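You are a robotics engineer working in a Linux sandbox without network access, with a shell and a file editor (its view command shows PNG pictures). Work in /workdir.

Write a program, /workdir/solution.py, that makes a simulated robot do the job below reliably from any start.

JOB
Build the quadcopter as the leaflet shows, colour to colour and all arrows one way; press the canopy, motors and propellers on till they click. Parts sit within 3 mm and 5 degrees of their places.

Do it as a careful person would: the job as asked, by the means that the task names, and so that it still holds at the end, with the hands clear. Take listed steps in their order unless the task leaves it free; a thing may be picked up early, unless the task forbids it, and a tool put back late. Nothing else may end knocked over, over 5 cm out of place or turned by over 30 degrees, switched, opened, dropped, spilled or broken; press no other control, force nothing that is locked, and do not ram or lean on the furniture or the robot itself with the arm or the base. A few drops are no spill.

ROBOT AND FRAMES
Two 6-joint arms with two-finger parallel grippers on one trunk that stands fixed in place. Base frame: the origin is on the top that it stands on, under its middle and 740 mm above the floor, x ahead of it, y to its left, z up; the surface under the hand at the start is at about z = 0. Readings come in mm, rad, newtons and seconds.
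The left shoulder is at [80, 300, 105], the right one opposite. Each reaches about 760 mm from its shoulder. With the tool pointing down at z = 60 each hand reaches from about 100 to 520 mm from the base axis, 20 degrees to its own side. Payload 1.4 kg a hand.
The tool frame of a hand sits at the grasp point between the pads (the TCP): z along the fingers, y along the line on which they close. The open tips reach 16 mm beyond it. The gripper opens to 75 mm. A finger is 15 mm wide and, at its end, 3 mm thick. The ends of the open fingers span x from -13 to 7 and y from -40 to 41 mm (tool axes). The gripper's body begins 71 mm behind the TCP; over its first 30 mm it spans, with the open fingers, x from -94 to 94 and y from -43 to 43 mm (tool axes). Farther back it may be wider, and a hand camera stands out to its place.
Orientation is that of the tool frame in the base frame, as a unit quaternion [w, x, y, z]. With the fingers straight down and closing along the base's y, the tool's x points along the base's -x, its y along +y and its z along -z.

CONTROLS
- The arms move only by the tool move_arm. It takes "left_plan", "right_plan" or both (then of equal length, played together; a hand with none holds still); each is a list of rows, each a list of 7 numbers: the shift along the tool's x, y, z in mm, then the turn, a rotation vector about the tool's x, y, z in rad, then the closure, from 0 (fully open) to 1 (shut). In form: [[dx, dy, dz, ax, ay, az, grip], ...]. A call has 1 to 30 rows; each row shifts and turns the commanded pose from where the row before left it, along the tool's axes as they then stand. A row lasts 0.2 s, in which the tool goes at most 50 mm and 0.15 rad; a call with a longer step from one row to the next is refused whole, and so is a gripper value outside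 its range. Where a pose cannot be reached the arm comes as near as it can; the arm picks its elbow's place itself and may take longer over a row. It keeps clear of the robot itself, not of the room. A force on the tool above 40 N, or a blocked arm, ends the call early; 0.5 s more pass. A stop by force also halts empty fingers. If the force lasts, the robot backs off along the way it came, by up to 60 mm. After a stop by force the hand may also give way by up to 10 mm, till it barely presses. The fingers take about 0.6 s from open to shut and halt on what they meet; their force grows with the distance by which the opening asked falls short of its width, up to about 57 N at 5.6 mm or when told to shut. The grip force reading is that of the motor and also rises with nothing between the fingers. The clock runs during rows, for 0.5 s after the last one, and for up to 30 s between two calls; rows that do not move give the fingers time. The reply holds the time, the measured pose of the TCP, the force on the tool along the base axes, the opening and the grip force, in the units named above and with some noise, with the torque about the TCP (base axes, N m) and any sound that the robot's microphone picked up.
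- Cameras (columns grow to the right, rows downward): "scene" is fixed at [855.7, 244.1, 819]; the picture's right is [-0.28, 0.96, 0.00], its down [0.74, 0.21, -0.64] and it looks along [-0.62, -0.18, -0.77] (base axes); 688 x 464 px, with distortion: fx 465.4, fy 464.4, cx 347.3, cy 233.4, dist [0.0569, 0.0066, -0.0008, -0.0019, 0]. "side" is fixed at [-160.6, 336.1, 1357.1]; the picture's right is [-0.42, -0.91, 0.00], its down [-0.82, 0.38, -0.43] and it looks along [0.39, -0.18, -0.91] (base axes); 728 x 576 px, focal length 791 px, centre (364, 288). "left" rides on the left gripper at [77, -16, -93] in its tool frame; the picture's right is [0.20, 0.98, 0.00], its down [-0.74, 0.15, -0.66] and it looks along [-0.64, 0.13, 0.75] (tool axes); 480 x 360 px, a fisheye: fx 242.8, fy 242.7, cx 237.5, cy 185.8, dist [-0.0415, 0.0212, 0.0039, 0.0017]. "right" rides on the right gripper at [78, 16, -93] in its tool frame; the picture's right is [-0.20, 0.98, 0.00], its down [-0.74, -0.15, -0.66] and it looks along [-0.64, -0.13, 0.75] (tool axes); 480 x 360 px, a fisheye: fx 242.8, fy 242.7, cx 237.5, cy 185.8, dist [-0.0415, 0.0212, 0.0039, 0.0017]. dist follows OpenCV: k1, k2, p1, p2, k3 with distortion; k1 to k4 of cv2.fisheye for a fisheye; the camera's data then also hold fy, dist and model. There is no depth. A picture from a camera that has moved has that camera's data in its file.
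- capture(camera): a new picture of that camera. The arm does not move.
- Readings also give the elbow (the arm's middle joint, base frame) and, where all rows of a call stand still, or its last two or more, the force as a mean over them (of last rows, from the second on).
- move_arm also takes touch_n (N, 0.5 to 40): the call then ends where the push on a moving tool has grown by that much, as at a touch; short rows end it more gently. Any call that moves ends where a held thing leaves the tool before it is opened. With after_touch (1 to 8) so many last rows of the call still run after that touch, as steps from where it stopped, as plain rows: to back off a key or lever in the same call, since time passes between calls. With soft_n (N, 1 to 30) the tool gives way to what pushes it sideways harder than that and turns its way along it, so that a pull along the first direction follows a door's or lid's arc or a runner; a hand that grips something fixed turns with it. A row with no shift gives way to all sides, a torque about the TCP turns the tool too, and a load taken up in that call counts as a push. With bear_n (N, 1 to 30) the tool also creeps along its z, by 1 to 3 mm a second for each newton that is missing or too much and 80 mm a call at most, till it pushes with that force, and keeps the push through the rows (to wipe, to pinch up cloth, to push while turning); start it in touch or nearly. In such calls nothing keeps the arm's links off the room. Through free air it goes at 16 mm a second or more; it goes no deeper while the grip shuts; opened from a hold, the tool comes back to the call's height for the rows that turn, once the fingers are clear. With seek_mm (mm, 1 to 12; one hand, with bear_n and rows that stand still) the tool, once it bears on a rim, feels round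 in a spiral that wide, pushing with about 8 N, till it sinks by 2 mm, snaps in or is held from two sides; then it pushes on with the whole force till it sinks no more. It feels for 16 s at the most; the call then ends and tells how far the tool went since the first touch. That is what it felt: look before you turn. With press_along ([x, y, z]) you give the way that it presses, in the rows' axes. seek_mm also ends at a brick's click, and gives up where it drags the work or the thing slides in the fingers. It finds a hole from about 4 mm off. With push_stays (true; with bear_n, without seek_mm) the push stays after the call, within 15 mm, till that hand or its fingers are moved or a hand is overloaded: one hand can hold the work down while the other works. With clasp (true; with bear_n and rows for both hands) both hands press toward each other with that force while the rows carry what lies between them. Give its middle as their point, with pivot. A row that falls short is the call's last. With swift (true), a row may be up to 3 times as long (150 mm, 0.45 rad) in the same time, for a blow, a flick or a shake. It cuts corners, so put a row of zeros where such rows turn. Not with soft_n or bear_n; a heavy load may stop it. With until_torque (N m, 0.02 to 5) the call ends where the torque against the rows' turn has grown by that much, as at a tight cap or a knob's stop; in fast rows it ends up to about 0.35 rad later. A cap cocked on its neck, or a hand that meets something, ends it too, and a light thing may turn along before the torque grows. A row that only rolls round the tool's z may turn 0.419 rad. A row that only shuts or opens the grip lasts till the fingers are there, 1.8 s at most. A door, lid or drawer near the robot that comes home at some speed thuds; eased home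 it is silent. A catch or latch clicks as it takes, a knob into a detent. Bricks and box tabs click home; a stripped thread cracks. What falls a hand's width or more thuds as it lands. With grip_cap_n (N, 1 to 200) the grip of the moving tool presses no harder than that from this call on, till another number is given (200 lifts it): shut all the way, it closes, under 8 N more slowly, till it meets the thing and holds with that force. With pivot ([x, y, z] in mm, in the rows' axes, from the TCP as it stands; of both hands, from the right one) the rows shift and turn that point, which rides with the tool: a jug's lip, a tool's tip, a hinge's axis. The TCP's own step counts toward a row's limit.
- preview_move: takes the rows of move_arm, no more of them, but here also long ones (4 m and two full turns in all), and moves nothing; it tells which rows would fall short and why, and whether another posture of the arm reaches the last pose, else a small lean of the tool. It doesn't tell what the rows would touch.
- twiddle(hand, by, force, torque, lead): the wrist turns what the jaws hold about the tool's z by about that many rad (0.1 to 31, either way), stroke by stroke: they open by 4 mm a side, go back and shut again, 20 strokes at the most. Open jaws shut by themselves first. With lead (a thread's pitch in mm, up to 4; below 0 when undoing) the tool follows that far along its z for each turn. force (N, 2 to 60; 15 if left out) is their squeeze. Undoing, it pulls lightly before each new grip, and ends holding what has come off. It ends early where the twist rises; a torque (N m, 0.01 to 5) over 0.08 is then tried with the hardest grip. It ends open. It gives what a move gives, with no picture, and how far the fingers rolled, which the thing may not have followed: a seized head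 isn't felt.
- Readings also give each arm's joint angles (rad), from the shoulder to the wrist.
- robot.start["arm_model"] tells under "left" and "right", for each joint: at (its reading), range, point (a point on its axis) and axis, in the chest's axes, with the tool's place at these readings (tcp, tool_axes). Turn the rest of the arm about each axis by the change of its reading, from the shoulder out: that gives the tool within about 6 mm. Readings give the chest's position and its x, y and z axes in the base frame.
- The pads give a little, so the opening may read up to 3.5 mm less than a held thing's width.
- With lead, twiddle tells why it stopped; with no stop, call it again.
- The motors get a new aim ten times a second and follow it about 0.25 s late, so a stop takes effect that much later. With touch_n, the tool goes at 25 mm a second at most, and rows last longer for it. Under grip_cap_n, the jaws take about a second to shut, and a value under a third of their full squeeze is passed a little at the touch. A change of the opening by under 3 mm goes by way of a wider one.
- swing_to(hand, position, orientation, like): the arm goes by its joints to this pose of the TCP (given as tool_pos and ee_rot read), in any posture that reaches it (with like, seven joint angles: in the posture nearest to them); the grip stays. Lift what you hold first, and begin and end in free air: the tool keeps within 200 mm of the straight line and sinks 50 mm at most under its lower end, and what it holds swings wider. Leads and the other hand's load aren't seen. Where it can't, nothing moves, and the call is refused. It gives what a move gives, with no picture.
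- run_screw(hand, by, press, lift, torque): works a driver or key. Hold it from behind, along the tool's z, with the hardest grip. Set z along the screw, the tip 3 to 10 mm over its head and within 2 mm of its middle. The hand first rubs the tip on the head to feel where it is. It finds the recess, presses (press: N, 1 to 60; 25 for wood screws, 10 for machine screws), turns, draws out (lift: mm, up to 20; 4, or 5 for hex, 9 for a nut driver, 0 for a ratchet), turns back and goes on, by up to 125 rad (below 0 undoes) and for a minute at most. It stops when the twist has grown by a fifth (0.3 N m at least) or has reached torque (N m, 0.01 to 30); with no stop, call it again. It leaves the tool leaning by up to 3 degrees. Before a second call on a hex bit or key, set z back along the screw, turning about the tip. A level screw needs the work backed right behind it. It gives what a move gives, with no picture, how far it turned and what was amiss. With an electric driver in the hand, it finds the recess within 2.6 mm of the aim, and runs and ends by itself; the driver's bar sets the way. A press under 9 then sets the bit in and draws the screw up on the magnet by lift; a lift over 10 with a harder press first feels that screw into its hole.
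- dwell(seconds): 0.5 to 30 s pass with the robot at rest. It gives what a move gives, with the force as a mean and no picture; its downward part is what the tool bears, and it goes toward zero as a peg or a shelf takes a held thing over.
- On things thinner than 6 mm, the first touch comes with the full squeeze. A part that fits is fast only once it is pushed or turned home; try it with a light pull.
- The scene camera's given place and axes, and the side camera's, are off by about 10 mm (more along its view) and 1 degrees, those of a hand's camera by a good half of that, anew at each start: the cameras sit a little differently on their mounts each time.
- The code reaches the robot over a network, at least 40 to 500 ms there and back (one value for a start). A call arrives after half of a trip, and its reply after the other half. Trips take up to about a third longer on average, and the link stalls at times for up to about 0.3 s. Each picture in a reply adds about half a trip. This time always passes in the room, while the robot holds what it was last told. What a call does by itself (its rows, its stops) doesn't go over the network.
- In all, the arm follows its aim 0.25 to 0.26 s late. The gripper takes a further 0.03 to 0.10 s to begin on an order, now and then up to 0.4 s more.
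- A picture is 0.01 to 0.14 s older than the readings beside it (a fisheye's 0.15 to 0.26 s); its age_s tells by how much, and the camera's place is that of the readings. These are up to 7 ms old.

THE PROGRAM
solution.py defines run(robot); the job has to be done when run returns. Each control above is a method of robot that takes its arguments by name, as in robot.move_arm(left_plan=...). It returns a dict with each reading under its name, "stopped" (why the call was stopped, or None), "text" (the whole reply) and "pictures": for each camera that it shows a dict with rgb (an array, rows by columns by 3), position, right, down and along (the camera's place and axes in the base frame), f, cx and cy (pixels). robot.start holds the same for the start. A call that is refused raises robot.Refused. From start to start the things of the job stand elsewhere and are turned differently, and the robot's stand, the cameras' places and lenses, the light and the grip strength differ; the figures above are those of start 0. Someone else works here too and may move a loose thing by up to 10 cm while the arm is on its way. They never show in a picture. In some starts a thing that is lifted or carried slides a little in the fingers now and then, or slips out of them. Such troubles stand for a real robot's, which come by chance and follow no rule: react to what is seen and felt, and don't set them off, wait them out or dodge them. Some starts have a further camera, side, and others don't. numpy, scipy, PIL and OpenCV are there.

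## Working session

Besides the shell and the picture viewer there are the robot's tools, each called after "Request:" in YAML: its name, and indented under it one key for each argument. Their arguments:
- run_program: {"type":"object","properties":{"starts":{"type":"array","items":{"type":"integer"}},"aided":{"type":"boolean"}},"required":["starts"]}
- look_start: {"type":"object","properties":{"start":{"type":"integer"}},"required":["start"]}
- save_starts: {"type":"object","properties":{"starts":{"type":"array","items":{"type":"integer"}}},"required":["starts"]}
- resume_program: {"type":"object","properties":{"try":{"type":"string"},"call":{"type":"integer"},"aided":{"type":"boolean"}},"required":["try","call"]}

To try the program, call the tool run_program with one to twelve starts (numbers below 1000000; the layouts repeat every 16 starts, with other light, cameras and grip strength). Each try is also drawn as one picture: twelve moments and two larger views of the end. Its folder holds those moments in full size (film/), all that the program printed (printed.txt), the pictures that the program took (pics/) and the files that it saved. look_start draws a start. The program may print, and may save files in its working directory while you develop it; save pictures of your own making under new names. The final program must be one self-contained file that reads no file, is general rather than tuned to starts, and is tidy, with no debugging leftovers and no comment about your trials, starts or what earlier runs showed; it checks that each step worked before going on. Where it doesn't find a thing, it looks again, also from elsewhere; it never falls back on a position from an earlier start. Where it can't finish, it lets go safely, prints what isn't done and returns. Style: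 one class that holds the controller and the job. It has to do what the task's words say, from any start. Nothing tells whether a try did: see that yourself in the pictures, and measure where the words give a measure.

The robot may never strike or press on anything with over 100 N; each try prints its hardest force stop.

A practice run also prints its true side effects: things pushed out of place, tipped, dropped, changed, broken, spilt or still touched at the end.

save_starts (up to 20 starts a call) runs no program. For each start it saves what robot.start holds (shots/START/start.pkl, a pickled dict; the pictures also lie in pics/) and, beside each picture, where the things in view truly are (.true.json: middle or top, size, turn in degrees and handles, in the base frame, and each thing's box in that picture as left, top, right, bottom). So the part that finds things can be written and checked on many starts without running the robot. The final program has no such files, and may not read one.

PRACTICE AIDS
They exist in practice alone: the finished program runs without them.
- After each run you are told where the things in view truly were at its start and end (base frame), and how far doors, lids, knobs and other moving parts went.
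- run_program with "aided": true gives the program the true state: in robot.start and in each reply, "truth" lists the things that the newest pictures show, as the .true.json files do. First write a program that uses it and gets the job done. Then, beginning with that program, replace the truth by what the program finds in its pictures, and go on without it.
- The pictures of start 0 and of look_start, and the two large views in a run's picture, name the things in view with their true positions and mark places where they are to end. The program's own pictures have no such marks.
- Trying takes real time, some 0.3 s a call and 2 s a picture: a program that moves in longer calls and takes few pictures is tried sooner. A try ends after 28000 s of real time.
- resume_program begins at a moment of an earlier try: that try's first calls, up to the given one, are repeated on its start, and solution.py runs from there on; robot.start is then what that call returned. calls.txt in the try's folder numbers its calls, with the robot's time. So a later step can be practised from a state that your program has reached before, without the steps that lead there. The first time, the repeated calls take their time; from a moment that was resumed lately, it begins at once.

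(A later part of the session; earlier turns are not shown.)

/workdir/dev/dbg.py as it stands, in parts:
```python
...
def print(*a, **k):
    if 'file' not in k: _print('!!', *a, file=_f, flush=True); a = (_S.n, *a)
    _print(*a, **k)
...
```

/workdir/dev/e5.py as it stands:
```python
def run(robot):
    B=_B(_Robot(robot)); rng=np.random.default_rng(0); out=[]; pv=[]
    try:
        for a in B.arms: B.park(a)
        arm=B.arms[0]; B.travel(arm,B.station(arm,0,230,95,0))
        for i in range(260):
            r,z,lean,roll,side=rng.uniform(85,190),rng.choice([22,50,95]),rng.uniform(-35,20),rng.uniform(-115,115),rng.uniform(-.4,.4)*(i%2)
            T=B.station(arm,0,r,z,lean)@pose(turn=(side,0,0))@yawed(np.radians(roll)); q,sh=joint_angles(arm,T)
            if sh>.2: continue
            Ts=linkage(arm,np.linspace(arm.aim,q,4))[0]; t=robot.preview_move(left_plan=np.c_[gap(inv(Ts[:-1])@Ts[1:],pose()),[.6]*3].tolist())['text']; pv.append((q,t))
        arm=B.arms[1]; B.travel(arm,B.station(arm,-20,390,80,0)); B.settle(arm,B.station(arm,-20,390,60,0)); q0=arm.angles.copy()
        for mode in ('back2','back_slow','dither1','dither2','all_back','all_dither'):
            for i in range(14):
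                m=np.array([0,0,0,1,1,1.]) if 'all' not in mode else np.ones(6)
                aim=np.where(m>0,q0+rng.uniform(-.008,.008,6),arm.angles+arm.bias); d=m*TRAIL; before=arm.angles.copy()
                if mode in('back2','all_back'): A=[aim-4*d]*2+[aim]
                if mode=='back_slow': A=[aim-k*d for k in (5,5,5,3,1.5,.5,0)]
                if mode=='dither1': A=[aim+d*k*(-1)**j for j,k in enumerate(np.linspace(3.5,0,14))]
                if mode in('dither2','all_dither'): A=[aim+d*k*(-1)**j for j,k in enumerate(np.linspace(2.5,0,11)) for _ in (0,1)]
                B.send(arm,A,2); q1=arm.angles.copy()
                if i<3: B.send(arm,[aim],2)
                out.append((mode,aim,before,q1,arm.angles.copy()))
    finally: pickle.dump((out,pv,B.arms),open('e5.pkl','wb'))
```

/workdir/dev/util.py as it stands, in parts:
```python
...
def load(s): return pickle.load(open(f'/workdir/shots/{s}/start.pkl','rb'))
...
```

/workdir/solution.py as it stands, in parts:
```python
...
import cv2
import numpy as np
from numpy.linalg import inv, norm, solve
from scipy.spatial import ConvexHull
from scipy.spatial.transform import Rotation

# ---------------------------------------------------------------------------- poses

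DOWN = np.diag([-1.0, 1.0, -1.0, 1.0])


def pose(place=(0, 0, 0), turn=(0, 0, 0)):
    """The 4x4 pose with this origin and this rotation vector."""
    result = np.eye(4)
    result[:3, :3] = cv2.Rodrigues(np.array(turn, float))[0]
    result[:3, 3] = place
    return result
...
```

```bash
cd /workdir && grep -n -B7 -A5 "pop" runs/007_start5/dbg.txt | cut -c1-190 | head -60; ls v | head -50
```

```text
330-257 l insert>line_up [271.  -39.   69.2] w 11.9 F [-3  3  0] rel [-1.6  0.6  8.6] tilt 0.4 yaw 165.0
331-258 l insert>line_up [272.1 -41.3  68.4] w 11.9 F [-3  3 -1] rel [ 0.3 -1.5  7.8] tilt 0.4 yaw 164.8
332-259 l insert>line_up [272.5 -40.7  67.4] w 11.9 F [-4  6 -1] rel [ 0.6 -0.7  6.8] tilt 0.7 yaw 164.7
333-260 l insert>line_up [273.2 -39.5  67.4] w 11.9 F [-4  6 -2] rel [0.9 0.7 6.8] tilt 0.7 yaw 164.9
334-261 l insert>line_up [271.7 -41.6  67.5] w 11.9 F [0 1 1] rel [-0.2 -1.9  6.9] tilt 0.1 yaw 164.8
335-262 l insert>line_up [271.7 -38.9  67.8] w 11.9 F [-3  4 -1] rel [-0.8  0.9  7.2] tilt 0.6 yaw 164.9
336-263 l insert [272.6 -40.4  66.2] w 11.9 F [-1  2  2] rel [ 0.5 -0.3  5.6] tilt 0.5 yaw 164.8
337:264 l insert>move [272.1 -38.9  59.7] w 11.9 F [ 3 -6  2] rel [-0.4  0.9 -0.9] tilt 0.2 yaw 165.0 heard: snap, pop
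338-265 l insert>move [271.6 -39.1  59.8] w 11.9 F [ 4 -4  5] rel [-0.7  0.5 -0.9] tilt 0.3 yaw 164.9
339-266 l insert LOOK fr78 rpr59 gpr78 bpr85
340-    local [ 2.5  0.  21.5] [-0.8  0.6 -0.2] sd [0.5 0.3 0.5 1.1 0.8 0.5]
341-    TRUE [-0.4 -0.3] [38.0, 55.0] tilt 1 yaw 165.0 frame [343.0, 8.0, 22.0] -12.0
342-267 l insert [271.9 -38.9  59.1] w 11.9 F [0 1 6] rel [-0.3  0.8 -1.5] tilt 0.4 yaw 164.9
--
422-331 l insert>settle>move [293.9  83.8  66.5] w 11.9 F [ 3 -3  1] rel [-2.9  1.6  8.3] tilt 0.6 yaw -29.9
423-332 l insert LOOK fr?65 ypr49 bpr94
424-    local [ 0.8 -0.  19.2] [-0.   0.1  0.2] sd [0.5 0.3 0.6 1.4 0.8 0.5]
425-    TRUE [-3.3 -0.2] [46.0, 63.0] tilt 0 yaw -30.0 frame [343.0, 8.0, 22.0] -12.0
426-333 l insert>line_up [295.   81.4  65.8] w 11.9 F [ 1 -1  1] rel [-1.1 -0.6  7.6] tilt 0.1 yaw -30.2
427-334 l insert>line_up [296.7  81.6  65.5] w 11.9 F [ 1 -1  0] rel [ 0.6 -0.1  7.3] tilt 0.4 yaw -30.1
428-335 l insert [295.8  82.2  61.3] w 11.9 F [0 2 1] rel [-0.6  0.5  3.1] tilt 0.6 yaw -30.2
429:336 l insert>move [295.7  82.2  58.1] w 11.9 F [ 4 -4  1] rel [-0.5  0.3 -0.1] tilt 0.3 yaw -30.1 heard: snap, pop
430-337 l insert>move [294.6  81.4  57.9] w 11.9 F [0 1 4] rel [-1.3 -0.6 -0.3] tilt 0.4 yaw -30.3
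431-338 l insert LOOK fr?64 ypr42 bpr95
432-    local [ 0.8 -0.  19.2] [-0.   0.1  0.3] sd [0.5 0.3 0.6 1.4 0.8 0.5]
433-    TRUE [-0.1 -0.6] [38.0, 55.0] tilt 1 yaw -30.0 frame [343.0, 7.0, 22.0] -12.0
434-339 l insert [295.7  81.8  57.7] w 11.9 F [-1  0  6] rel [-0.4 -0.1 -0.5] tilt 0.4 yaw -30.1
--
464-363 l insert LOOK fr74 bpr52
465-    local [ 1.6 -0.1 21. ] [-0.7 -0.2  0.4] sd [0.5 0.3 0.6 1.1 0.6 0.6]
466-    TRUE [ 0.6 -0.6] [48.0, 65.0] tilt 1 yaw -45.0 frame [343.0, 7.0, 22.0] -12.0
467-364 l insert>line_up [419.7  57.9  69.9] w 11.9 F [ 2 -1  1] rel [ 3.4 -1.1 10. ] tilt 0.7 yaw 135.0
468-365 l insert>line_up [416.4  60.2  69.2] w 11.9 F [0 0 0] rel [-0.6  0.7  9.3] tilt 0.4 yaw 135.0
469-366 l insert>line_up [417.2  59.6  68.9] w 11.9 F [ 2 -1  1] rel [0.4 0.2 9.1] tilt 0.2 yaw 135.2
470-367 l insert [416.   60.8  66.5] w 11.9 F [-2  1 -1] rel [-1.3  1.3  6.6] tilt 0.8 yaw 135.2
471:368 l insert>move [416.7  60.8  62.5] w 11.9 F [ 5 -4  1] rel [-0.4  1.2  2.6] tilt 0.2 yaw 134.8 heard: snap, pop
472-369 l insert>move [416.1  60.3  58.7] w 11.9 F [-2  1  2] rel [-0.8  0.5 -1.1] tilt 0.3 yaw 134.9
473-370 l insert>move [416.3  59.6  59.1] w 11.9 F [-5  4 -1] rel [-0.5 -0.1 -0.8] tilt 0.2 yaw 134.8
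474-371 l insert LOOK fr74 bpr51
475-    local [ 1.8 -0.1 20.1] [-0.6  0.8  0.6] sd [1.2 0.4 1.5 1.5 1.1 0.7]
476-    TRUE [-0.6  0.1] [38.0, 55.0] tilt 1 yaw -44.0 frame [343.0, 7.0, 22.0] -12.0
a.png
b.png
battery.png
board.png
canopy.png
motor.png
prop.png
r_005_start1.png
r_005_start3.png
r_005_start5.png
r_005_start7.png
scene0.png
scene1.png
scene2.png
scene3.png
side0.png
side1.png
side2.png
side3.png
```

```bash
cd /workdir && python - <<'E'
import pickle
st,log=pickle.load(open('runs/007_start5/log.pkl','rb'))
for k,kw,r in log[::-1]:
    if k=='capture':
        print({a:b for a,b in r.items() if a not in('pictures','truth')})
        for t in r['truth'][:6]: print(t)
        break
E
ls runs/007_start5 | grep -v '^o0'; ls runs/007_start5/film
```

```text
{'stopped': None, 'text': 'taken', 'taken': ''}
{'name': 'quadcopter frame', 'centre': [343.0, 7.0, 22.0], 'size': [148.0, 148.0, 43.0], 'yaw': -12.0, 'tilt': 0, 'foot_top_z': [0.0, 43.0]}
{'name': 'flight battery', 'centre': [164.0, 257.0, 9.0], 'size': [28.0, 44.0, 18.0], 'yaw': -177.0, 'tilt': 0, 'foot_top_z': [0.0, 18.0]}
{'name': 'flight board', 'centre': [343.0, 7.0, 43.0], 'size': [47.0, 66.0, 14.0], 'yaw': -12.0, 'tilt': 0, 'foot_top_z': [36.0, 50.0]}
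{'name': 'canopy', 'centre': [343.0, 7.0, 38.0], 'size': [55.0, 74.0, 44.0], 'yaw': -12.0, 'tilt': 0, 'foot_top_z': [16.0, 61.0]}
{'name': 'red motor', 'centre': [270.0, -41.0, 31.0], 'size': [17.0, 17.0, 30.0], 'yaw': -147.0, 'tilt': 0, 'foot_top_z': [16.0, 46.0]}
{'name': 'green motor', 'centre': [391.0, -66.0, 31.0], 'size': [17.0, 17.0, 30.0], 'yaw': 24.0, 'tilt': 0, 'foot_top_z': [16.0, 46.0]}
calls.txt
dbg.txt
film
film.png
log.pkl
pics
printed.txt
solution.py
00_0s.png
01_27s.png
02_58s.png
03_85s.png
04_111s.png
05_140s.png
06_184s.png
07_230s.png
08_285s.png
09_355s.png
10_467s.png
11_563s.png
```

```bash
cd /workdir && grep -n "heard" runs/007_start5/dbg.txt | cut -c1-170; python - <<'E'
import pickle,numpy as np
st,log=pickle.load(open('runs/007_start5/log.pkl','rb'))
R=[np.round(log[i][1]['left_plan'],4).tolist() for i in (262,263,264)]
for r in R: print(r)
open('dev/e7.py','w').write('R='+repr(R)+'''
import numpy as np
def run(robot):
    def mv(rows,**k):
        r=robot.move_arm(left_plan=rows,**k); print(r['left_tool_pos'],r['left_force'],r['left_gripper_width'],r.get('heard'),r['stopped']); return r
    def tr():
        T=robot.capture(camera='scene')['truth']
        print([(t['name'][:9],t['centre'],t['foot_top_z'],t['tilt']) for t in T if t['name'] in('quadcopter frame','red motor','red propeller')])
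    for r in R: mv(r)
    tr()
    for i in range(6): mv([[0,0,-2,0,0,0,1]]*2+[[0,0,0,0,0,0,1]]*2); 
    tr()
    for i in range(7): mv([[0,0,2,0,0,0,1]]*2+[[0,0,0,0,0,0,1]]*2); 
    tr()
''')
E
cp dev/e7.py solution.py
```

```text
109:86 r insert>move [345.4   8.1  54.1] w 54.2 F [4 5 3] rel [-1.1 -0.6  0.5] tilt 0.2 yaw 0.0 heard: snap
158:125 l insert>move [268.6 -37.9  43.9] w 15.5 F [ 1 -1  3] rel [-1.3 -0.3  0.3] tilt 0.3 yaw -30.4 heard: snap
246:193 l insert>move [298.2  84.3  43.4] w 15.5 F [ 4 -3  8] rel [0.  1.1 0.6] tilt 0.1 yaw 75.1 heard: snap
294:229 l insert [411.8  62.7  44. ] w 15.6 F [-3  2  3] rel [-2.9  1.1  0.3] tilt 0.9 yaw 135.1 heard: snap
337:264 l insert>move [272.1 -38.9  59.7] w 11.9 F [ 3 -6  2] rel [-0.4  0.9 -0.9] tilt 0.2 yaw 165.0 heard: snap, pop
385:302 r insert>move [392.2 -64.6  60.1] w 11.7 F [1 1 0] rel [ 0.9  0.2 -1.9] tilt 0.2 yaw 120.1 heard: snap
429:336 l insert>move [295.7  82.2  58.1] w 11.9 F [ 4 -4  1] rel [-0.5  0.3 -0.1] tilt 0.3 yaw -30.1 heard: snap, pop
471:368 l insert>move [416.7  60.8  62.5] w 11.9 F [ 5 -4  1] rel [-0.4  1.2  2.6] tilt 0.2 yaw 134.8 heard: snap, pop
[[0.1794, 0.1536, 2.5067, -0.0028, 0.006, -0.0002, 1.0], [0.1794, 0.1536, 2.5067, -0.0028, 0.006, -0.0002, 1.0], [0.1794, 0.1536, 2.5067, -0.0028, 0.006, -0.0002, 1.0], [0.0, 0.0, 0.0, 0.0, 0.0, -0.0, 1.0]]
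[[0.1539, -0.6898, -2.6601, 0.0138, -0.0101, -0.0009, 1.0], [0.1638, -0.7069, -2.6579, 0.0138, -0.0101, -0.0008, 1.0], [0.1738, -0.724, -2.6555, 0.0137, -0.0102, -0.0007, 1.0], [-0.0, 0.0, -0.0, -0.0, -0.0, -0.0, 1.0]]
[[0.1514, 0.1656, 2.5997, -0.0038, 0.0031, 0.0007, 1.0], [0.1596, 0.1637, 2.5991, -0.0038, 0.0031, 0.0007, 1.0], [0.1679, 0.1618, 2.5986, -0.0038, 0.0031, 0.0007, 1.0], [0.1761, 0.1599, 2.598, -0.0038, 0.0031, 0.0007, 1.0], [0.0, 0.0, 0.0, -0.0, -0.0, -0.0, 1.0]]
```

Request:
resume_program:
  try: "007_start5"
  call: 262
  aided: true

```text
start 5: the program ran to its end; ended at 414 s after 19 calls; force stops 0; side effects: quad prop red is still touched; picture: runs/012_start5/film.png
truly, at the start (base frame, mm): quadcopter frame middle [346.0, 7.0, 22.0], turned -13.0 degrees; flight battery middle [191.0, 196.0, 9.0], turned -176.0 degrees; flight board middle [390.0, 285.0, 19.0], turned -90.0 degrees; canopy middle [313.0, -221.0, 26.0], turned 162.0 degrees; red motor middle [466.0, 336.0, 15.0], turned -10.0 degrees; green motor middle [158.0, -31.0, 15.0], turned 19.0 degrees; yellow motor middle [209.0, 131.0, 15.0], turned -50.0 degrees; blue motor middle [176.0, -210.0, 15.0], turned -7.0 degrees; red propeller middle [337.0, 229.0, 12.0], turned 156.0 degrees; green propeller middle [239.0, -268.0, 12.0], turned -107.0 degrees; yellow propeller middle [333.0, 351.0, 9.0], turned 75.0 degrees; blue propeller middle [213.0, -47.0, 8.0], turned -125.0 degrees; first quadcopter tray middle [330.0, 245.0, 6.0], turned -90.0 degrees; second quadcopter tray middle [330.0, -205.0, 6.0], turned -90.0 degrees; purple plug middle [536.0, 451.0, 7.0], turned 90.0 degrees; purple plug middle [536.0, 509.0, 7.0], turned 90.0 degrees
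truly, at the end (base frame, mm): quadcopter frame middle [343.0, 8.0, 22.0], turned -12.0 degrees; flight battery middle [164.0, 257.0, 9.0], turned -177.0 degrees; flight board middle [342.0, 7.0, 43.0], turned -12.0 degrees; canopy middle [343.0, 8.0, 38.0], turned -12.0 degrees; red motor middle [269.0, -40.0, 31.0], turned -147.0 degrees; green motor middle [391.0, -66.0, 31.0], turned 24.0 degrees; yellow motor middle [295.0, 81.0, 31.0], turned -50.0 degrees; blue motor middle [416.0, 55.0, 31.0], turned 17.0 degrees; red propeller middle [269.0, -40.0, 46.0], turned 153.0 degrees; green propeller middle [239.0, -268.0, 12.0], turned -107.0 degrees; yellow propeller middle [333.0, 351.0, 9.0], turned 75.0 degrees; blue propeller middle [213.0, -47.0, 8.0], turned -125.0 degrees; second quadcopter tray middle [330.0, -205.0, 6.0], turned -90.0 degrees; first quadcopter tray middle [330.0, 245.0, 6.0], turned -90.0 degrees; quadcopter leaflet middle [609.0, 8.0, 133.0], turned -99.0 degrees
[273.5, -37.1, 68.8] [-1.0, 0.9, 1.5] 11.9 None None
[273.0, -36.3, 62.7] [2.9, -5.6, 1.1] 11.9 snap, pop None
[272.4, -36.1, 62.4] [6.0, -7.4, 6.6] 11.9 None None
[('quadcopte', [343.0, 8.0, 22.0], [0.0, 43.0], 0), ('red motor', [269.0, -40.0, 31.0], [16.0, 46.0], 1), ('red prope', [269.0, -40.0, 46.0], [38.0, 55.0], 1)]
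[271.9, -36.4, 62.6] [0.0, 0.3, -0.3] 11.9 None None
[271.4, -36.0, 63.0] [-2.2, 3.1, -2.5] 11.9 None None
[271.8, -35.6, 65.9] [-2.0, 3.2, -1.9] 11.9 None None
[272.0, -35.6, 70.2] [-2.8, 1.9, -1.9] 11.9 None None
[272.8, -35.8, 75.0] [-2.8, 2.1, -2.0] 11.9 None None
[271.9, -35.1, 77.7] [-2.4, 2.4, -2.4] 11.9 None None
[('quadcopte', [343.0, 8.0, 22.0], [0.0, 43.0], 0), ('red motor', [269.0, -39.0, 46.0], [31.0, 61.0], 1), ('red prope', [269.0, -39.0, 62.0], [53.0, 70.0], 1)]
[272.2, -35.4, 77.5] [0.8, -0.6, 0.2] 11.9 None None
[272.9, -35.8, 76.2] [1.9, -2.0, 2.1] 11.9 None None
[272.8, -36.3, 73.2] [0.5, -1.2, 0.3] 11.9 None None
[273.2, -35.9, 68.7] [1.3, -1.8, 1.6] 11.9 None None
[272.5, -36.1, 64.4] [1.7, -2.5, 1.4] 11.9 None None
[272.1, -36.7, 62.1] [3.7, -5.1, 5.5] 11.9 None None
[271.7, -36.8, 61.9] [3.4, -5.2, 5.7] 11.9 None None
[('quadcopte', [343.0, 8.0, 22.0], [0.0, 43.0], 0), ('red motor', [269.0, -40.0, 31.0], [16.0, 46.0], 1), ('red prope', [269.0, -40.0, 46.0], [37.0, 55.0], 1)]
```

```bash
cd /workdir && cat dev/e7.py - > solution.py <<'E'
    for i in range(6): mv([[0,0,2,0,0,0,1]]*2+[[0,0,0,0,0,0,1]]*2); 
    tr()
    for i in range(4): mv([[0,0,-2,0,0,0,1]]*6+[[0,0,0,0,0,0,1]]*2); 
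    tr()
E
```

```text
(no output)
```

Request:
resume_program:
  try: "007_start5"
  call: 262
  aided: true

```text
start 5: the program ran to its end; ended at 432 s after 31 calls; force stops 0; side effects: quad prop red is still touched; picture: runs/013_start5/film.png
truly, at the start (base frame, mm): quadcopter frame middle [346.0, 7.0, 22.0], turned -13.0 degrees; flight battery middle [191.0, 196.0, 9.0], turned -176.0 degrees; flight board middle [390.0, 285.0, 19.0], turned -90.0 degrees; canopy middle [313.0, -221.0, 26.0], turned 162.0 degrees; red motor middle [466.0, 336.0, 15.0], turned -10.0 degrees; green motor middle [158.0, -31.0, 15.0], turned 19.0 degrees; yellow motor middle [209.0, 131.0, 15.0], turned -50.0 degrees; blue motor middle [176.0, -210.0, 15.0], turned -7.0 degrees; red propeller middle [337.0, 229.0, 12.0], turned 156.0 degrees; green propeller middle [239.0, -268.0, 12.0], turned -107.0 degrees; yellow propeller middle [333.0, 351.0, 9.0], turned 75.0 degrees; blue propeller middle [213.0, -47.0, 8.0], turned -125.0 degrees; first quadcopter tray middle [330.0, 245.0, 6.0], turned -90.0 degrees; second quadcopter tray middle [330.0, -205.0, 6.0], turned -90.0 degrees; purple plug middle [536.0, 451.0, 7.0], turned 90.0 degrees; purple plug middle [536.0, 509.0, 7.0], turned 90.0 degrees
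truly, at the end (base frame, mm): quadcopter frame middle [343.0, 8.0, 22.0], turned -12.0 degrees; flight battery middle [164.0, 257.0, 9.0], turned -177.0 degrees; canopy middle [343.0, 8.0, 38.0], turned -12.0 degrees; red motor middle [269.0, -40.0, 46.0], turned -147.0 degrees; yellow motor middle [295.0, 81.0, 31.0], turned -50.0 degrees; blue motor middle [416.0, 55.0, 31.0], turned 17.0 degrees; red propeller middle [269.0, -40.0, 62.0], turned 153.0 degrees; green propeller middle [239.0, -268.0, 12.0], turned -107.0 degrees; yellow propeller middle [333.0, 351.0, 9.0], turned 75.0 degrees; blue propeller middle [213.0, -47.0, 8.0], turned -125.0 degrees; second quadcopter tray middle [330.0, -205.0, 6.0], turned -90.0 degrees; first quadcopter tray middle [330.0, 245.0, 6.0], turned -90.0 degrees; quadcopter leaflet middle [609.0, 8.0, 133.0], turned -99.0 degrees
[273.5, -37.1, 68.8] [-1.0, 0.9, 1.5] 11.9 None None
[273.0, -36.3, 62.7] [2.9, -5.6, 1.1] 11.9 snap, pop None
[272.4, -36.1, 62.4] [6.0, -7.4, 6.6] 11.9 None None
[('quadcopte', [343.0, 8.0, 22.0], [0.0, 43.0], 0), ('red motor', [269.0, -40.0, 31.0], [16.0, 46.0], 1), ('red prope', [269.0, -40.0, 46.0], [38.0, 55.0], 1)]
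[271.9, -36.4, 62.6] [0.0, 0.3, -0.3] 11.9 None None
[271.9, -35.9, 62.9] [-1.6, 2.1, -2.2] 11.9 None None
[272.0, -36.1, 66.3] [-1.8, 3.0, -0.9] 11.9 None None
[272.2, -35.8, 70.5] [-3.0, 3.6, -1.9] 11.9 None None
[272.9, -36.3, 75.4] [-2.2, 3.7, -1.4] 11.9 None None
[272.6, -35.7, 79.6] [-2.3, 3.2, -2.2] 11.9 None None
[('quadcopte', [343.0, 8.0, 22.0], [0.0, 43.0], 0), ('red motor', [269.0, -40.0, 48.0], [33.0, 63.0], 1), ('red prope', [269.0, -40.0, 63.0], [55.0, 72.0], 1)]
[273.0, -36.1, 79.1] [0.8, -1.1, 1.3] 11.9 None None
[272.5, -35.4, 75.9] [1.4, -2.3, 0.7] 11.9 None None
[272.8, -36.0, 73.3] [1.7, -2.1, 1.9] 11.9 None None
[272.9, -35.7, 68.8] [0.6, -2.0, 1.6] 11.9 None None
[272.7, -36.0, 64.0] [0.5, -2.0, 2.1] 11.9 None None
[272.1, -36.3, 62.1] [3.7, -5.3, 3.4] 11.9 None None
[272.0, -36.2, 61.9] [5.5, -5.0, 5.4] 11.9 None None
[('quadcopte', [343.0, 8.0, 22.0], [0.0, 43.0], 0), ('red motor', [269.0, -40.0, 31.0], [16.0, 46.0], 1), ('red prope', [269.0, -40.0, 46.0], [37.0, 55.0], 1)]
[271.9, -36.1, 61.7] [3.1, -4.6, 7.8] 11.9 None None
[271.6, -36.3, 61.6] [4.8, -6.8, 10.0] 11.9 None None
[270.9, -36.2, 61.4] [4.4, -5.6, 9.6] 11.9 None None
[271.0, -35.9, 61.1] [3.2, -4.7, 11.6] 11.9 None None
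[270.7, -35.9, 60.9] [2.9, -3.5, 12.9] 11.9 None None
[270.9, -35.9, 60.8] [4.0, -5.5, 15.7] 11.9 None None
[('quadcopte', [343.0, 8.0, 22.0], [0.0, 43.0], 0), ('red motor', [269.0, -40.0, 31.0], [15.0, 46.0], 2), ('red prope', [269.0, -39.0, 46.0], [37.0, 56.0], 2)]
[271.1, -35.7, 61.3] [-1.9, 3.9, 6.1] 11.9 None None
[271.3, -36.4, 62.0] [-5.5, 6.9, -0.6] 11.9 None None
[272.0, -36.0, 67.4] [-3.4, 5.1, -2.3] 11.9 None None
[272.1, -35.6, 77.8] [-3.9, 5.3, -1.6] 11.9 None None
[('quadcopte', [343.0, 8.0, 22.0], [0.0, 43.0], 0), ('red motor', [269.0, -40.0, 46.0], [31.0, 62.0], 1), ('red prope', [269.0, -40.0, 62.0], [53.0, 71.0], 1)]
```

```bash
cd /workdir && head -1 dev/e7.py > dev/e7h.py && cat >> dev/e7h.py <<'E'
import numpy as np
def run(robot):
    def mv(rows,q=False,**k):
        r=robot.move_arm(left_plan=rows,**k)
        if not q or r.get('heard'): print(r['left_tool_pos'],[round(f) for f in r['left_force']],r['left_gripper_width'],r.get('heard') or '',r['stopped'] or '')
        return r
    def tr():
        T=robot.capture(camera='scene')['truth']
        print([(t['name'][:6],t['foot_top_z'],t['tilt']) for t in T if t['name'] in('quadcopter frame','red motor','red propeller')])
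    def dz(d,n=2,g=1,**k): return mv([[0,0,d,0,0,0,g]]*n+[[0,0,0,0,0,0,g]]*2,**k)
E
cat dev/e7h.py - > solution.py <<'E'
    for r in R: mv(r)
    dz(-2); dz(0,g=.6); dz(2.5,4,g=.6); dz(0); tr()
    for i in range(5): dz(2)
    tr(); dz(-4,10); tr()
    dz(-4,6); tr(); dz(4,6); 
    for i in range(7): dz(2,3)
    dz(-4,10); tr()
E
```

```text
(no output)
```

Request:
resume_program:
  try: "007_start5"
  call: 262
  aided: true

```text
start 5: the program ran to its end; ended at 432 s after 28 calls; force stops 0; side effects: quad motor red is still touched; quad motor green does not stay where it was left; quad motor blue does not stay where it was left; picture: runs/014_start5/film.png
truly, at the start (base frame, mm): quadcopter frame middle [346.0, 7.0, 22.0], turned -13.0 degrees; flight battery middle [191.0, 196.0, 9.0], turned -176.0 degrees; flight board middle [390.0, 285.0, 19.0], turned -90.0 degrees; canopy middle [313.0, -221.0, 26.0], turned 162.0 degrees; red motor middle [466.0, 336.0, 15.0], turned -10.0 degrees; green motor middle [158.0, -31.0, 15.0], turned 19.0 degrees; yellow motor middle [209.0, 131.0, 15.0], turned -50.0 degrees; blue motor middle [176.0, -210.0, 15.0], turned -7.0 degrees; red propeller middle [337.0, 229.0, 12.0], turned 156.0 degrees; green propeller middle [239.0, -268.0, 12.0], turned -107.0 degrees; yellow propeller middle [333.0, 351.0, 9.0], turned 75.0 degrees; blue propeller middle [213.0, -47.0, 8.0], turned -125.0 degrees; first quadcopter tray middle [330.0, 245.0, 6.0], turned -90.0 degrees; second quadcopter tray middle [330.0, -205.0, 6.0], turned -90.0 degrees; purple plug middle [536.0, 451.0, 7.0], turned 90.0 degrees; purple plug middle [536.0, 509.0, 7.0], turned 90.0 degrees
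truly, at the end (base frame, mm): quadcopter frame middle [343.0, 7.0, 34.0], turned -13.0 degrees; flight battery middle [164.0, 257.0, 9.0], turned -177.0 degrees; canopy middle [343.0, 7.0, 51.0], turned -13.0 degrees; red motor middle [269.0, -40.0, 44.0], turned -148.0 degrees; yellow motor middle [296.0, 81.0, 45.0], turned -51.0 degrees; blue motor middle [417.0, 54.0, 43.0], turned 16.0 degrees; red propeller middle [269.0, -40.0, 60.0], turned 152.0 degrees; green propeller middle [239.0, -268.0, 12.0], turned -107.0 degrees; yellow propeller middle [333.0, 351.0, 9.0], turned 75.0 degrees; blue propeller middle [213.0, -47.0, 8.0], turned -125.0 degrees; second quadcopter tray middle [330.0, -205.0, 6.0], turned -90.0 degrees; first quadcopter tray middle [330.0, 245.0, 6.0], turned -90.0 degrees; quadcopter leaflet middle [609.0, 8.0, 133.0], turned -99.0 degrees
[273.5, -37.1, 68.8] [-1, 1, 2] 11.9  
[273.0, -36.3, 62.7] [3, -6, 1] 11.9 snap, pop 
[272.4, -36.1, 62.4] [6, -7, 7] 11.9  
[271.9, -36.4, 62.6] [0, 0, 0] 11.9  
[272.0, -36.3, 62.6] [-2, 3, -1] 29.9  
[272.1, -37.1, 56.5] [1, -1, 2] 29.9  
[272.1, -36.9, 56.4] [0, 0, 1] 15.5  
[('quadco', [0.0, 43.0], 0), ('red mo', [16.0, 46.0], 0), ('red pr', [38.0, 55.0], 0)]
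[272.2, -37.0, 56.2] [0, 0, 4] 15.5 snap 
[272.0, -37.1, 56.2] [3, -6, 7] 15.5  
[272.0, -36.9, 55.8] [5, -7, 10] 15.5  
[272.1, -36.9, 55.6] [5, -7, 11] 15.5  
[271.9, -36.9, 55.4] [4, -7, 12] 15.5  
[('quadco', [0.0, 43.0], 0), ('red mo', [16.0, 46.0], 0), ('red pr', [38.0, 55.0], 0)]
[272.5, -35.5, 69.4] [-4, 4, -3] 15.5  
[('quadco', [10.0, 56.0], 1), ('red mo', [29.0, 59.0], 1), ('red pr', [50.0, 68.0], 1)]
[272.8, -35.4, 93.8] [-5, 6, -4] 15.5  
[('quadco', [34.0, 81.0], 1), ('red mo', [53.0, 84.0], 1), ('red pr', [75.0, 93.0], 1)]
[272.5, -36.0, 73.1] [0, -2, 0] 15.5  
[272.0, -35.8, 67.8] [2, -2, 1] 15.5  
[272.4, -36.7, 63.1] [0, 0, 0] 15.5  
[272.0, -36.7, 58.2] [2, -2, 1] 15.5  
[271.9, -36.6, 56.3] [3, -4, 4] 15.5  
[271.7, -36.6, 56.0] [3, -5, 9] 15.5  
[271.2, -36.8, 55.7] [4, -4, 10] 15.5  
[271.1, -36.6, 55.3] [3, -5, 12] 15.5  
[272.0, -35.4, 69.5] [-5, 5, -3] 15.5  
[('quadco', [11.0, 57.0], 1), ('red mo', [29.0, 59.0], 1), ('red pr', [51.0, 69.0], 1)]
```

```bash
cd /workdir && cat dev/e7h.py - > solution.py <<'E'
    r=dz(0,grip_cap_n=5); print(r['left_grip_force']); tr()
    for r in R: mv(r)
    tr()
    for i in range(3): dz(2)
    tr(); dz(-4,9); tr()
E
```

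```text
(no output)
```

Request:
resume_program:
  try: "007_start5"
  call: 262
  aided: true

```text
start 5: the program ran to its end; ended at 405 s after 12 calls; force stops 0; side effects: quad motor red is still touched; quad prop red is still touched; picture: runs/015_start5/film.png
truly, at the start (base frame, mm): quadcopter frame middle [346.0, 7.0, 22.0], turned -13.0 degrees; flight battery middle [191.0, 196.0, 9.0], turned -176.0 degrees; flight board middle [390.0, 285.0, 19.0], turned -90.0 degrees; canopy middle [313.0, -221.0, 26.0], turned 162.0 degrees; red motor middle [466.0, 336.0, 15.0], turned -10.0 degrees; green motor middle [158.0, -31.0, 15.0], turned 19.0 degrees; yellow motor middle [209.0, 131.0, 15.0], turned -50.0 degrees; blue motor middle [176.0, -210.0, 15.0], turned -7.0 degrees; red propeller middle [337.0, 229.0, 12.0], turned 156.0 degrees; green propeller middle [239.0, -268.0, 12.0], turned -107.0 degrees; yellow propeller middle [333.0, 351.0, 9.0], turned 75.0 degrees; blue propeller middle [213.0, -47.0, 8.0], turned -125.0 degrees; first quadcopter tray middle [330.0, 245.0, 6.0], turned -90.0 degrees; second quadcopter tray middle [330.0, -205.0, 6.0], turned -90.0 degrees; purple plug middle [536.0, 451.0, 7.0], turned 90.0 degrees; purple plug middle [536.0, 509.0, 7.0], turned 90.0 degrees
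truly, at the end (base frame, mm): quadcopter frame middle [338.0, 10.0, 31.0], turned -10.0 degrees; flight battery middle [164.0, 257.0, 9.0], turned -177.0 degrees; canopy middle [341.0, 9.0, 48.0], turned -10.0 degrees; red motor middle [269.0, -41.0, 50.0], turned -145.0 degrees; yellow motor middle [290.0, 81.0, 50.0], turned -48.0 degrees; blue motor middle [411.0, 60.0, 32.0], turned 19.0 degrees; red propeller middle [271.0, -41.0, 66.0], turned 155.0 degrees; green propeller middle [239.0, -268.0, 12.0], turned -107.0 degrees; yellow propeller middle [333.0, 351.0, 9.0], turned 75.0 degrees; blue propeller middle [213.0, -47.0, 8.0], turned -125.0 degrees; second quadcopter tray middle [330.0, -205.0, 6.0], turned -90.0 degrees; first quadcopter tray middle [330.0, 245.0, 6.0], turned -90.0 degrees; quadcopter leaflet middle [609.0, 8.0, 133.0], turned -99.0 degrees
[272.7, -36.0, 70.3] [-2, 3, -1] 12.6  
9.3
[('quadco', [0.0, 43.0], 0), ('red mo', [16.0, 46.0], 0), ('red pr', [46.0, 63.0], 0)]
[273.3, -36.4, 68.2] [-2, 2, 2] 12.6  
[272.9, -36.4, 62.9] [4, -6, 1] 12.8 snap 
[272.6, -36.5, 62.5] [4, -6, 5] 12.8  
[('quadco', [0.0, 43.0], 0), ('red mo', [16.0, 46.0], 0), ('red pr', [38.0, 55.0], 0)]
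[271.9, -36.8, 60.6] [3, -4, 5] 12.8  
[271.9, -36.7, 58.3] [3, -4, 7] 12.8 pop 
[272.1, -36.7, 58.2] [4, -8, 8] 12.8 snap 
[('quadco', [0.0, 43.0], 0), ('red mo', [16.0, 46.0], 0), ('red pr', [38.0, 55.0], 0)]
[273.3, -36.3, 79.0] [-4, 6, -3] 12.8  
[('quadco', [-1.0, 64.0], 9), ('red mo', [34.0, 67.0], 9), ('red pr', [52.0, 79.0], 8)]
```

```bash
cd /workdir && sed -n '150,166p;192,216p;240,250p;284,298p;378,388p' runs/007_start5/dbg.txt | cut -c1-150
```

```text
117 l insert>line_up [270.3 -38.3  59. ] w 15.5 F [-2  3 -1] rel [ 0.7 -0.  15.4] tilt 1.0 yaw -30.5
118 l insert>line_up [271.2 -41.1  58.9] w 15.5 F [ 2 -4  0] rel [ 2.3 -3.  15.3] tilt 1.2 yaw -30.5
119 l insert>line_up [270.4 -36.9  58.8] w 15.5 F [0 0 1] rel [ 0.3  1.3 15.2] tilt 0.8 yaw -30.3
120 l insert>line_up [270.5 -41.8  59.3] w 15.5 F [ 2 -3  1] rel [ 1.7 -4.  15.8] tilt 1.1 yaw -30.5
121 l insert>line_up [270.1 -38.   59.2] w 15.5 F [ 0 -1  0] rel [ 0.4  0.1 15.6] tilt 0.9 yaw -30.4
122 l insert>line_up [270.  -37.3  59.2] w 15.5 F [0 1 0] rel [ 0.1  0.9 15.6] tilt 0.9 yaw -30.4
123 l insert [271.  -38.3  52.9] w 15.5 F [-2  2  1] rel [1.2 0.3 9.3] tilt 1.1 yaw -30.4
124 l insert>move [268.8 -37.4  45.1] w 15.5 F [ 4 -4  1] rel [-1.4  0.5  1.5] tilt 0.6 yaw -30.4
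125 l insert>move [268.6 -37.9  43.9] w 15.5 F [ 1 -1  3] rel [-1.3 -0.3  0.3] tilt 0.3 yaw -30.4 heard: snap
126 l insert>move [268.6 -37.8  43.9] w 15.5 F [ 4 -6  7] rel [-1.3 -0.2  0.3] tilt 0.4 yaw -30.4
127 l insert LOOK fr82 rmo55 gmo85 bmo50 gpr73 bpr95
    local [-1.3  0.  28.5] [-0.2  0.2 -0. ] sd [0.5 0.4 0.6 0.8 0.8 3.9]
    TRUE [-0.7  0.3] [16.0, 46.0] tilt 1 yaw -136.0 frame [344.0, 6.0, 23.0] -13.0
128 l insert [268.7 -37.5  43.3] w 15.5 F [ 3 -5 10] rel [-0.9  0.2 -0.2] tilt 0.6 yaw -30.2
129 l insert [268.5 -37.6  42.7] w 15.5 F [ 1 -4 14] rel [-1.2  0.1 -0.8] tilt 0.5 yaw -30.3
130 l insert [268.4 -37.4  41.8] w 15.5 F [-1  3 20] rel [-1.3  0.3 -1.7] tilt 0.6 yaw -30.3
131 l insert [267.7 -37.8  41.2] w 15.5 F [-2  3 24] rel [-1.9 -0.3 -2.4] tilt 0.6 yaw -30.4
    TRUE [-1.5  0. ] [28.0, 58.0] tilt 0 yaw 36.0 frame [344.0, 6.0, 22.0] -13.0
150 r insert>line_up [389.4 -66.9  50.9] w 15.5 F [-9 -7 -2] rel [-1.3 -0.9  8.9] tilt 0.7 yaw -164.8
151 r insert>line_up [390.7 -65.8  50.6] w 15.5 F [0 0 2] rel [-0.3  0.8  8.6] tilt 0.4 yaw -164.6
152 r insert>line_up [389.1 -67.6  50.5] w 15.5 F [-4 -5 -1] rel [-1.6 -1.7  8.5] tilt 0.9 yaw -164.5
153 r insert>line_up [389.5 -66.2  50.4] w 15.5 F [-4 -2  0] rel [-1.4 -0.2  8.4] tilt 0.7 yaw -164.4
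154 r insert>line_up [392.1 -66.2  51.5] w 15.5 F [-1  0  0] rel [1.3 0.5 9.5] tilt 0.4 yaw -164.6
155 r insert>line_up [391.7 -65.8  51.3] w 15.5 F [-1 -1  1] rel [0.8 0.9 9.3] tilt 0.3 yaw -164.5
156 r insert>line_up [391.7 -66.3  51.1] w 15.5 F [1 1 1] rel [0.9 0.4 9.1] tilt 0.4 yaw -164.6
157 r insert [390.6 -66.4  50. ] w 15.5 F [-4 -3  0] rel [-0.3 -0.2  8. ] tilt 0.8 yaw -164.5
158 r insert>move [390.  -66.3  47.3] w 15.5 F [3 2 2] rel [-0.9 -0.1  5.3] tilt 0.6 yaw -164.8
159 r insert>move [390.2 -65.   43.7] w 15.5 F [3 2 2] rel [-0.9  1.4  1.8] tilt 0.2 yaw -164.9
160 r insert>move [390.9 -65.4  42.8] w 15.5 F [4 4 2] rel [0.  1.3 0.8] tilt 0.3 yaw -165.0
161 r insert LOOK fr83 gmo49 ymo71 bpr70
    local [ 0.1 -0.1 27. ] [0.3 0.2 0.2] sd [0.4 0.3 0.6 0.8 0.7 3.1]
    TRUE [-0.5  0.2] [16.0, 46.0] tilt 0 yaw 36.0 frame [344.0, 7.0, 22.0] -13.0
162 r insert [391.2 -66.3  42.3] w 15.5 F [-2 -1  8] rel [0.4 0.4 0.3] tilt 0.3 yaw -165.2
163 r insert [390.6 -65.8  41.3] w 15.5 F [-5 -3 13] rel [-0.3  0.7 -0.6] tilt 0.2 yaw -165.1
164 r insert [390.4 -65.6  40.7] w 15.5 F [-3 -2 19] rel [-0.6  0.8 -1.2] tilt 0.2 yaw -165.1
165 r insert [389.1 -65.2  39.5] w 15.5 F [ 0  0 26] rel [-2.   0.8 -2.4] tilt 0.4 yaw -164.9
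166 r insert [390.9 -65.9  43. ] w 15.5 F [-2 -2  0] rel [-0.1  0.6  1. ] tilt 0.1 yaw -165.1
167 r insert>set_fingers [390.7 -65.5  43. ] w 29.4 F [ 0 -1  2] 
168 r insert>rise>move [391.8 -65.3  91.4] w 29.4 F [-4 -4 -2] 
169 r insert LOOK fr83 ymo72 bpr95
    TRUE [0.4 0.5] [16.0, 46.0] tilt 0 yaw 36.0 frame [344.0, 7.0, 22.0] -13.0
== PICK yellow motor left [209.3 132.5  -0.1] tilt 0.4 lean 0 q [0.8 0.1 2.1 0.9 1.5 0.1]
187 l insert>line_up [298.6  81.5  54.9] w 15.5 F [0 0 0] rel [ 1.  -2.  12.1] tilt 0.9 yaw 74.9
188 l insert>line_up [298.1  84.   54.8] w 15.5 F [-1  1  0] rel [-0.1  0.7 12. ] tilt 0.4 yaw 75.0
189 l insert>line_up [298.7  83.7  54.1] w 15.5 F [-2  1  0] rel [ 0.7  0.5 11.3] tilt 0.4 yaw 74.9
190 l insert>line_up [298.5  82.7  53.8] w 15.5 F [-1  1  0] rel [ 0.6 -0.7 11. ] tilt 0.7 yaw 75.0
191 l insert [298.3  82.7  51.1] w 15.5 F [-2  2  1] rel [ 0.3 -0.6  8.3] tilt 0.8 yaw 74.9
192 l insert>move [298.1  84.3  44.8] w 15.5 F [ 3 -2  1] rel [-0.1  1.1  1.9] tilt 0.1 yaw 74.8
193 l insert>move [298.2  84.3  43.4] w 15.5 F [ 4 -3  8] rel [0.  1.1 0.6] tilt 0.1 yaw 75.1 heard: snap
194 l insert>move [297.8  84.   43.4] w 15.5 F [ 3 -2  7] rel [-0.2  0.8  0.5] tilt 0.1 yaw 75.0
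195 l insert LOOK fr?70 ymo47 rpr95 bpr84
    local [-0.7  0.1 27.7] [-0.4  0.1  0.6] sd [0.5 0.3 0.6 0.8 0.9 4. ]
    TRUE [-0.4 -0.5] [16.0, 46.0] tilt 1 yaw -38.0 frame [345.0, 7.0, 22.0] -13.0
223 l insert LOOK fr?84 bmo82
    local [ 2.4 -0.1 29.4] [ 0.  -1.2 -0.2] sd [0.5 0.4 0.6 1.3 1.  3.5]
    TRUE [1.3 1.9] [27.0, 58.0] tilt 1 yaw 30.0 frame [344.0, 7.0, 22.0] -13.0
224 l insert>line_up [412.4  60.4  55.4] w 15.6 F [ 4 -2  0] rel [-1.8 -1.5 11.8] tilt 1.2 yaw 135.1
225 l insert>line_up [414.8  61.1  55.9] w 15.6 F [ 1 -2  1] rel [ 0.7  0.1 12.3] tilt 0.4 yaw 135.4
226 l insert [414.8  59.5  51.7] w 15.6 F [-2  2  2] rel [ 0.9 -1.4  8.1] tilt 0.5 yaw 135.3
227 l insert>move [414.8  60.3  51. ] w 15.6 F [ 3 -2  3] rel [ 1.1 -0.8  7.6] tilt 0.6 yaw 135.1
228 l insert LOOK fr?80 bmo82
    local [ 2.3 -0.1 29.5] [ 0.  -1.2 -0.4] sd [0.5 0.4 0.6 1.3 0.9 3.3]
    TRUE [ 1.9 -1.1] [24.0, 54.0] tilt 0 yaw 30.0 frame [344.0, 7.0, 22.0] -13.0
229 l insert [411.8  62.7  44. ] w 15.6 F [-3  2  3] rel [-2.9  1.1  0.3] tilt 0.9 yaw 135.1 heard: snap
230 l insert [411.   62.5  42.9] w 15.6 F [-4  2 12] rel [-3.8  0.8 -0.8] tilt 1.2 yaw 135.1
231 l insert [410.8  63.2  42.3] w 15.6 F [-1  0 18] rel [-4.2  1.5 -1.5] tilt 1.4 yaw 135.1
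232 l insert [409.6  63.6  39.6] w 15.6 F [-3  3 24] rel [-5.8  1.8 -4.3] tilt 2.0 yaw 135.1
233 l insert [412.9  63.4  44.2] w 15.6 F [-2  1  1] rel [-2.1  2.   0.5] tilt 1.1 yaw 135.3
295 r insert>line_up [393.1 -64.5  73.3] w 11.7 F [-3 -1 -1] rel [ 2.   0.5 11.3] tilt 0.7 yaw 120.2
296 r insert>line_up [390.8 -64.6  73.2] w 11.7 F [-4 -2 -2] rel [-0.5 -0.1 11.1] tilt 0.2 yaw 120.0
297 r insert>line_up [391.6 -61.9  73.2] w 11.7 F [-4 -4 -3] rel [-0.2  2.9 11.2] tilt 0.7 yaw 120.2
298 r insert>line_up [392.3 -64.7  74.5] w 11.7 F [-2 -3 -1] rel [ 1.2 -0.  12.4] tilt 0.6 yaw 120.1
299 r insert>line_up [391.7 -65.6  74.3] w 11.7 F [-5 -4 -2] rel [ 0.7 -1.  12.2] tilt 0.2 yaw 120.1
300 r insert>line_up [392.5 -62.6  74.5] w 11.7 F [-2 -1 -1] rel [ 0.8  2.4 12.5] tilt 0.8 yaw 120.2
301 r insert [391.8 -63.1  67.1] w 11.7 F [-3 -1  0] rel [0.  1.4 5.1] tilt 0.5 yaw 120.2
302 r insert>move [392.2 -64.6  60.1] w 11.7 F [1 1 0] rel [ 0.9  0.2 -1.9] tilt 0.2 yaw 120.1 heard: snap
303 r insert>move [392.1 -64.3  59.9] w 11.7 F [4 3 4] rel [ 0.7  0.5 -2.1] tilt 0.3 yaw 119.9
304 r insert LOOK fr74 gpr55 bpr76
    local [-0.4 -0.3 23.1] [ 0.7 -0.7  0.5] sd [0.4 0.3 0.5 1.1 0.7 0.4]
```

```bash
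cd /workdir && cat dev/e7h.py - > solution.py <<'E'
    for i in range(24):
        r=dz(.4)
        if r.get('heard'): break
    tr()
    for i in range(4): dz(2)
    tr(); dz(-4,9); tr()
E
```

```text
(no output)
```

Request:
resume_program:
  try: "007_start5"
  call: 262
  aided: true

```text
start 5: the program ran to its end; ended at 421 s after 23 calls; force stops 0; side effects: quad prop red is still touched; picture: runs/016_start5/film.png
truly, at the start (base frame, mm): quadcopter frame middle [346.0, 7.0, 22.0], turned -13.0 degrees; flight battery middle [191.0, 196.0, 9.0], turned -176.0 degrees; flight board middle [390.0, 285.0, 19.0], turned -90.0 degrees; canopy middle [313.0, -221.0, 26.0], turned 162.0 degrees; red motor middle [466.0, 336.0, 15.0], turned -10.0 degrees; green motor middle [158.0, -31.0, 15.0], turned 19.0 degrees; yellow motor middle [209.0, 131.0, 15.0], turned -50.0 degrees; blue motor middle [176.0, -210.0, 15.0], turned -7.0 degrees; red propeller middle [337.0, 229.0, 12.0], turned 156.0 degrees; green propeller middle [239.0, -268.0, 12.0], turned -107.0 degrees; yellow propeller middle [333.0, 351.0, 9.0], turned 75.0 degrees; blue propeller middle [213.0, -47.0, 8.0], turned -125.0 degrees; first quadcopter tray middle [330.0, 245.0, 6.0], turned -90.0 degrees; second quadcopter tray middle [330.0, -205.0, 6.0], turned -90.0 degrees; purple plug middle [536.0, 451.0, 7.0], turned 90.0 degrees; purple plug middle [536.0, 509.0, 7.0], turned 90.0 degrees
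truly, at the end (base frame, mm): quadcopter frame middle [343.0, 8.0, 22.0], turned -12.0 degrees; flight battery middle [164.0, 257.0, 9.0], turned -177.0 degrees; canopy middle [343.0, 8.0, 38.0], turned -12.0 degrees; red motor middle [271.0, -41.0, 46.0], turned -147.0 degrees; yellow motor middle [295.0, 81.0, 31.0], turned -49.0 degrees; blue motor middle [417.0, 56.0, 31.0], turned 17.0 degrees; red propeller middle [271.0, -41.0, 61.0], turned 153.0 degrees; green propeller middle [239.0, -268.0, 12.0], turned -107.0 degrees; yellow propeller middle [333.0, 351.0, 9.0], turned 75.0 degrees; blue propeller middle [213.0, -47.0, 8.0], turned -125.0 degrees; second quadcopter tray middle [330.0, -205.0, 6.0], turned -90.0 degrees; first quadcopter tray middle [330.0, 245.0, 6.0], turned -90.0 degrees; quadcopter leaflet middle [609.0, 8.0, 133.0], turned -99.0 degrees
[272.8, -36.2, 70.2] [-1, 2, 0] 11.9  
[273.3, -36.1, 70.3] [0, -1, 2] 11.9  
[273.3, -36.7, 70.2] [1, 0, 1] 11.9  
[273.0, -36.9, 70.1] [0, 1, 1] 11.9  
[272.8, -36.8, 68.7] [1, -1, 1] 11.9  
[272.7, -36.7, 68.1] [1, -1, 3] 11.9  
[272.6, -36.8, 66.6] [0, -1, 2] 11.9  
[272.7, -36.8, 66.5] [-1, 0, 1] 11.9  
[272.7, -37.0, 66.1] [0, -2, 1] 11.9  
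[273.2, -36.5, 64.6] [0, -2, 2] 11.9  
[273.2, -36.5, 64.5] [1, -1, 2] 11.9  
[273.3, -36.5, 64.1] [-1, -1, 1] 11.9  
[273.6, -36.6, 63.3] [1, -1, 2] 11.9  
[273.4, -36.7, 63.3] [1, -1, 3] 11.9  
[272.9, -36.9, 62.3] [4, -4, 5] 11.9 snap 
[('quadco', [0.0, 43.0], 0), ('red mo', [16.0, 46.0], 0), ('red pr', [38.0, 55.0], 0)]
[272.7, -37.0, 62.2] [6, -7, 6] 11.9  
[272.7, -36.7, 61.6] [4, -6, 9] 11.9 pop 
[272.2, -36.8, 61.5] [4, -8, 10] 11.9  
[271.9, -36.9, 61.3] [5, -7, 12] 11.9  
[('quadco', [0.0, 43.0], 0), ('red mo', [16.0, 46.0], 1), ('red pr', [37.0, 55.0], 1)]
[273.7, -36.8, 77.1] [-3, 5, -2] 11.9  
[('quadco', [0.0, 43.0], 0), ('red mo', [31.0, 61.0], 1), ('red pr', [53.0, 70.0], 1)]
```

```bash
cd /workdir && cat dev/e7h.py - > solution.py <<'E'
    dz(.4,20); tr(); dz(0,g=.65); tr(); dz(-3,9,g=.65); dz(0); dz(1,9)
    for i in range(22):
        r=dz(.7 if i<16 else 3)
    tr(); dz(-4,9); dz(0,g=.65); r=dz(3,6,g=.65); dz((r['left_tool_pos'][2]-63)/4,4,g=.65); dz(0); dz(-4,6); tr()
E
```

```text
(no output)
```

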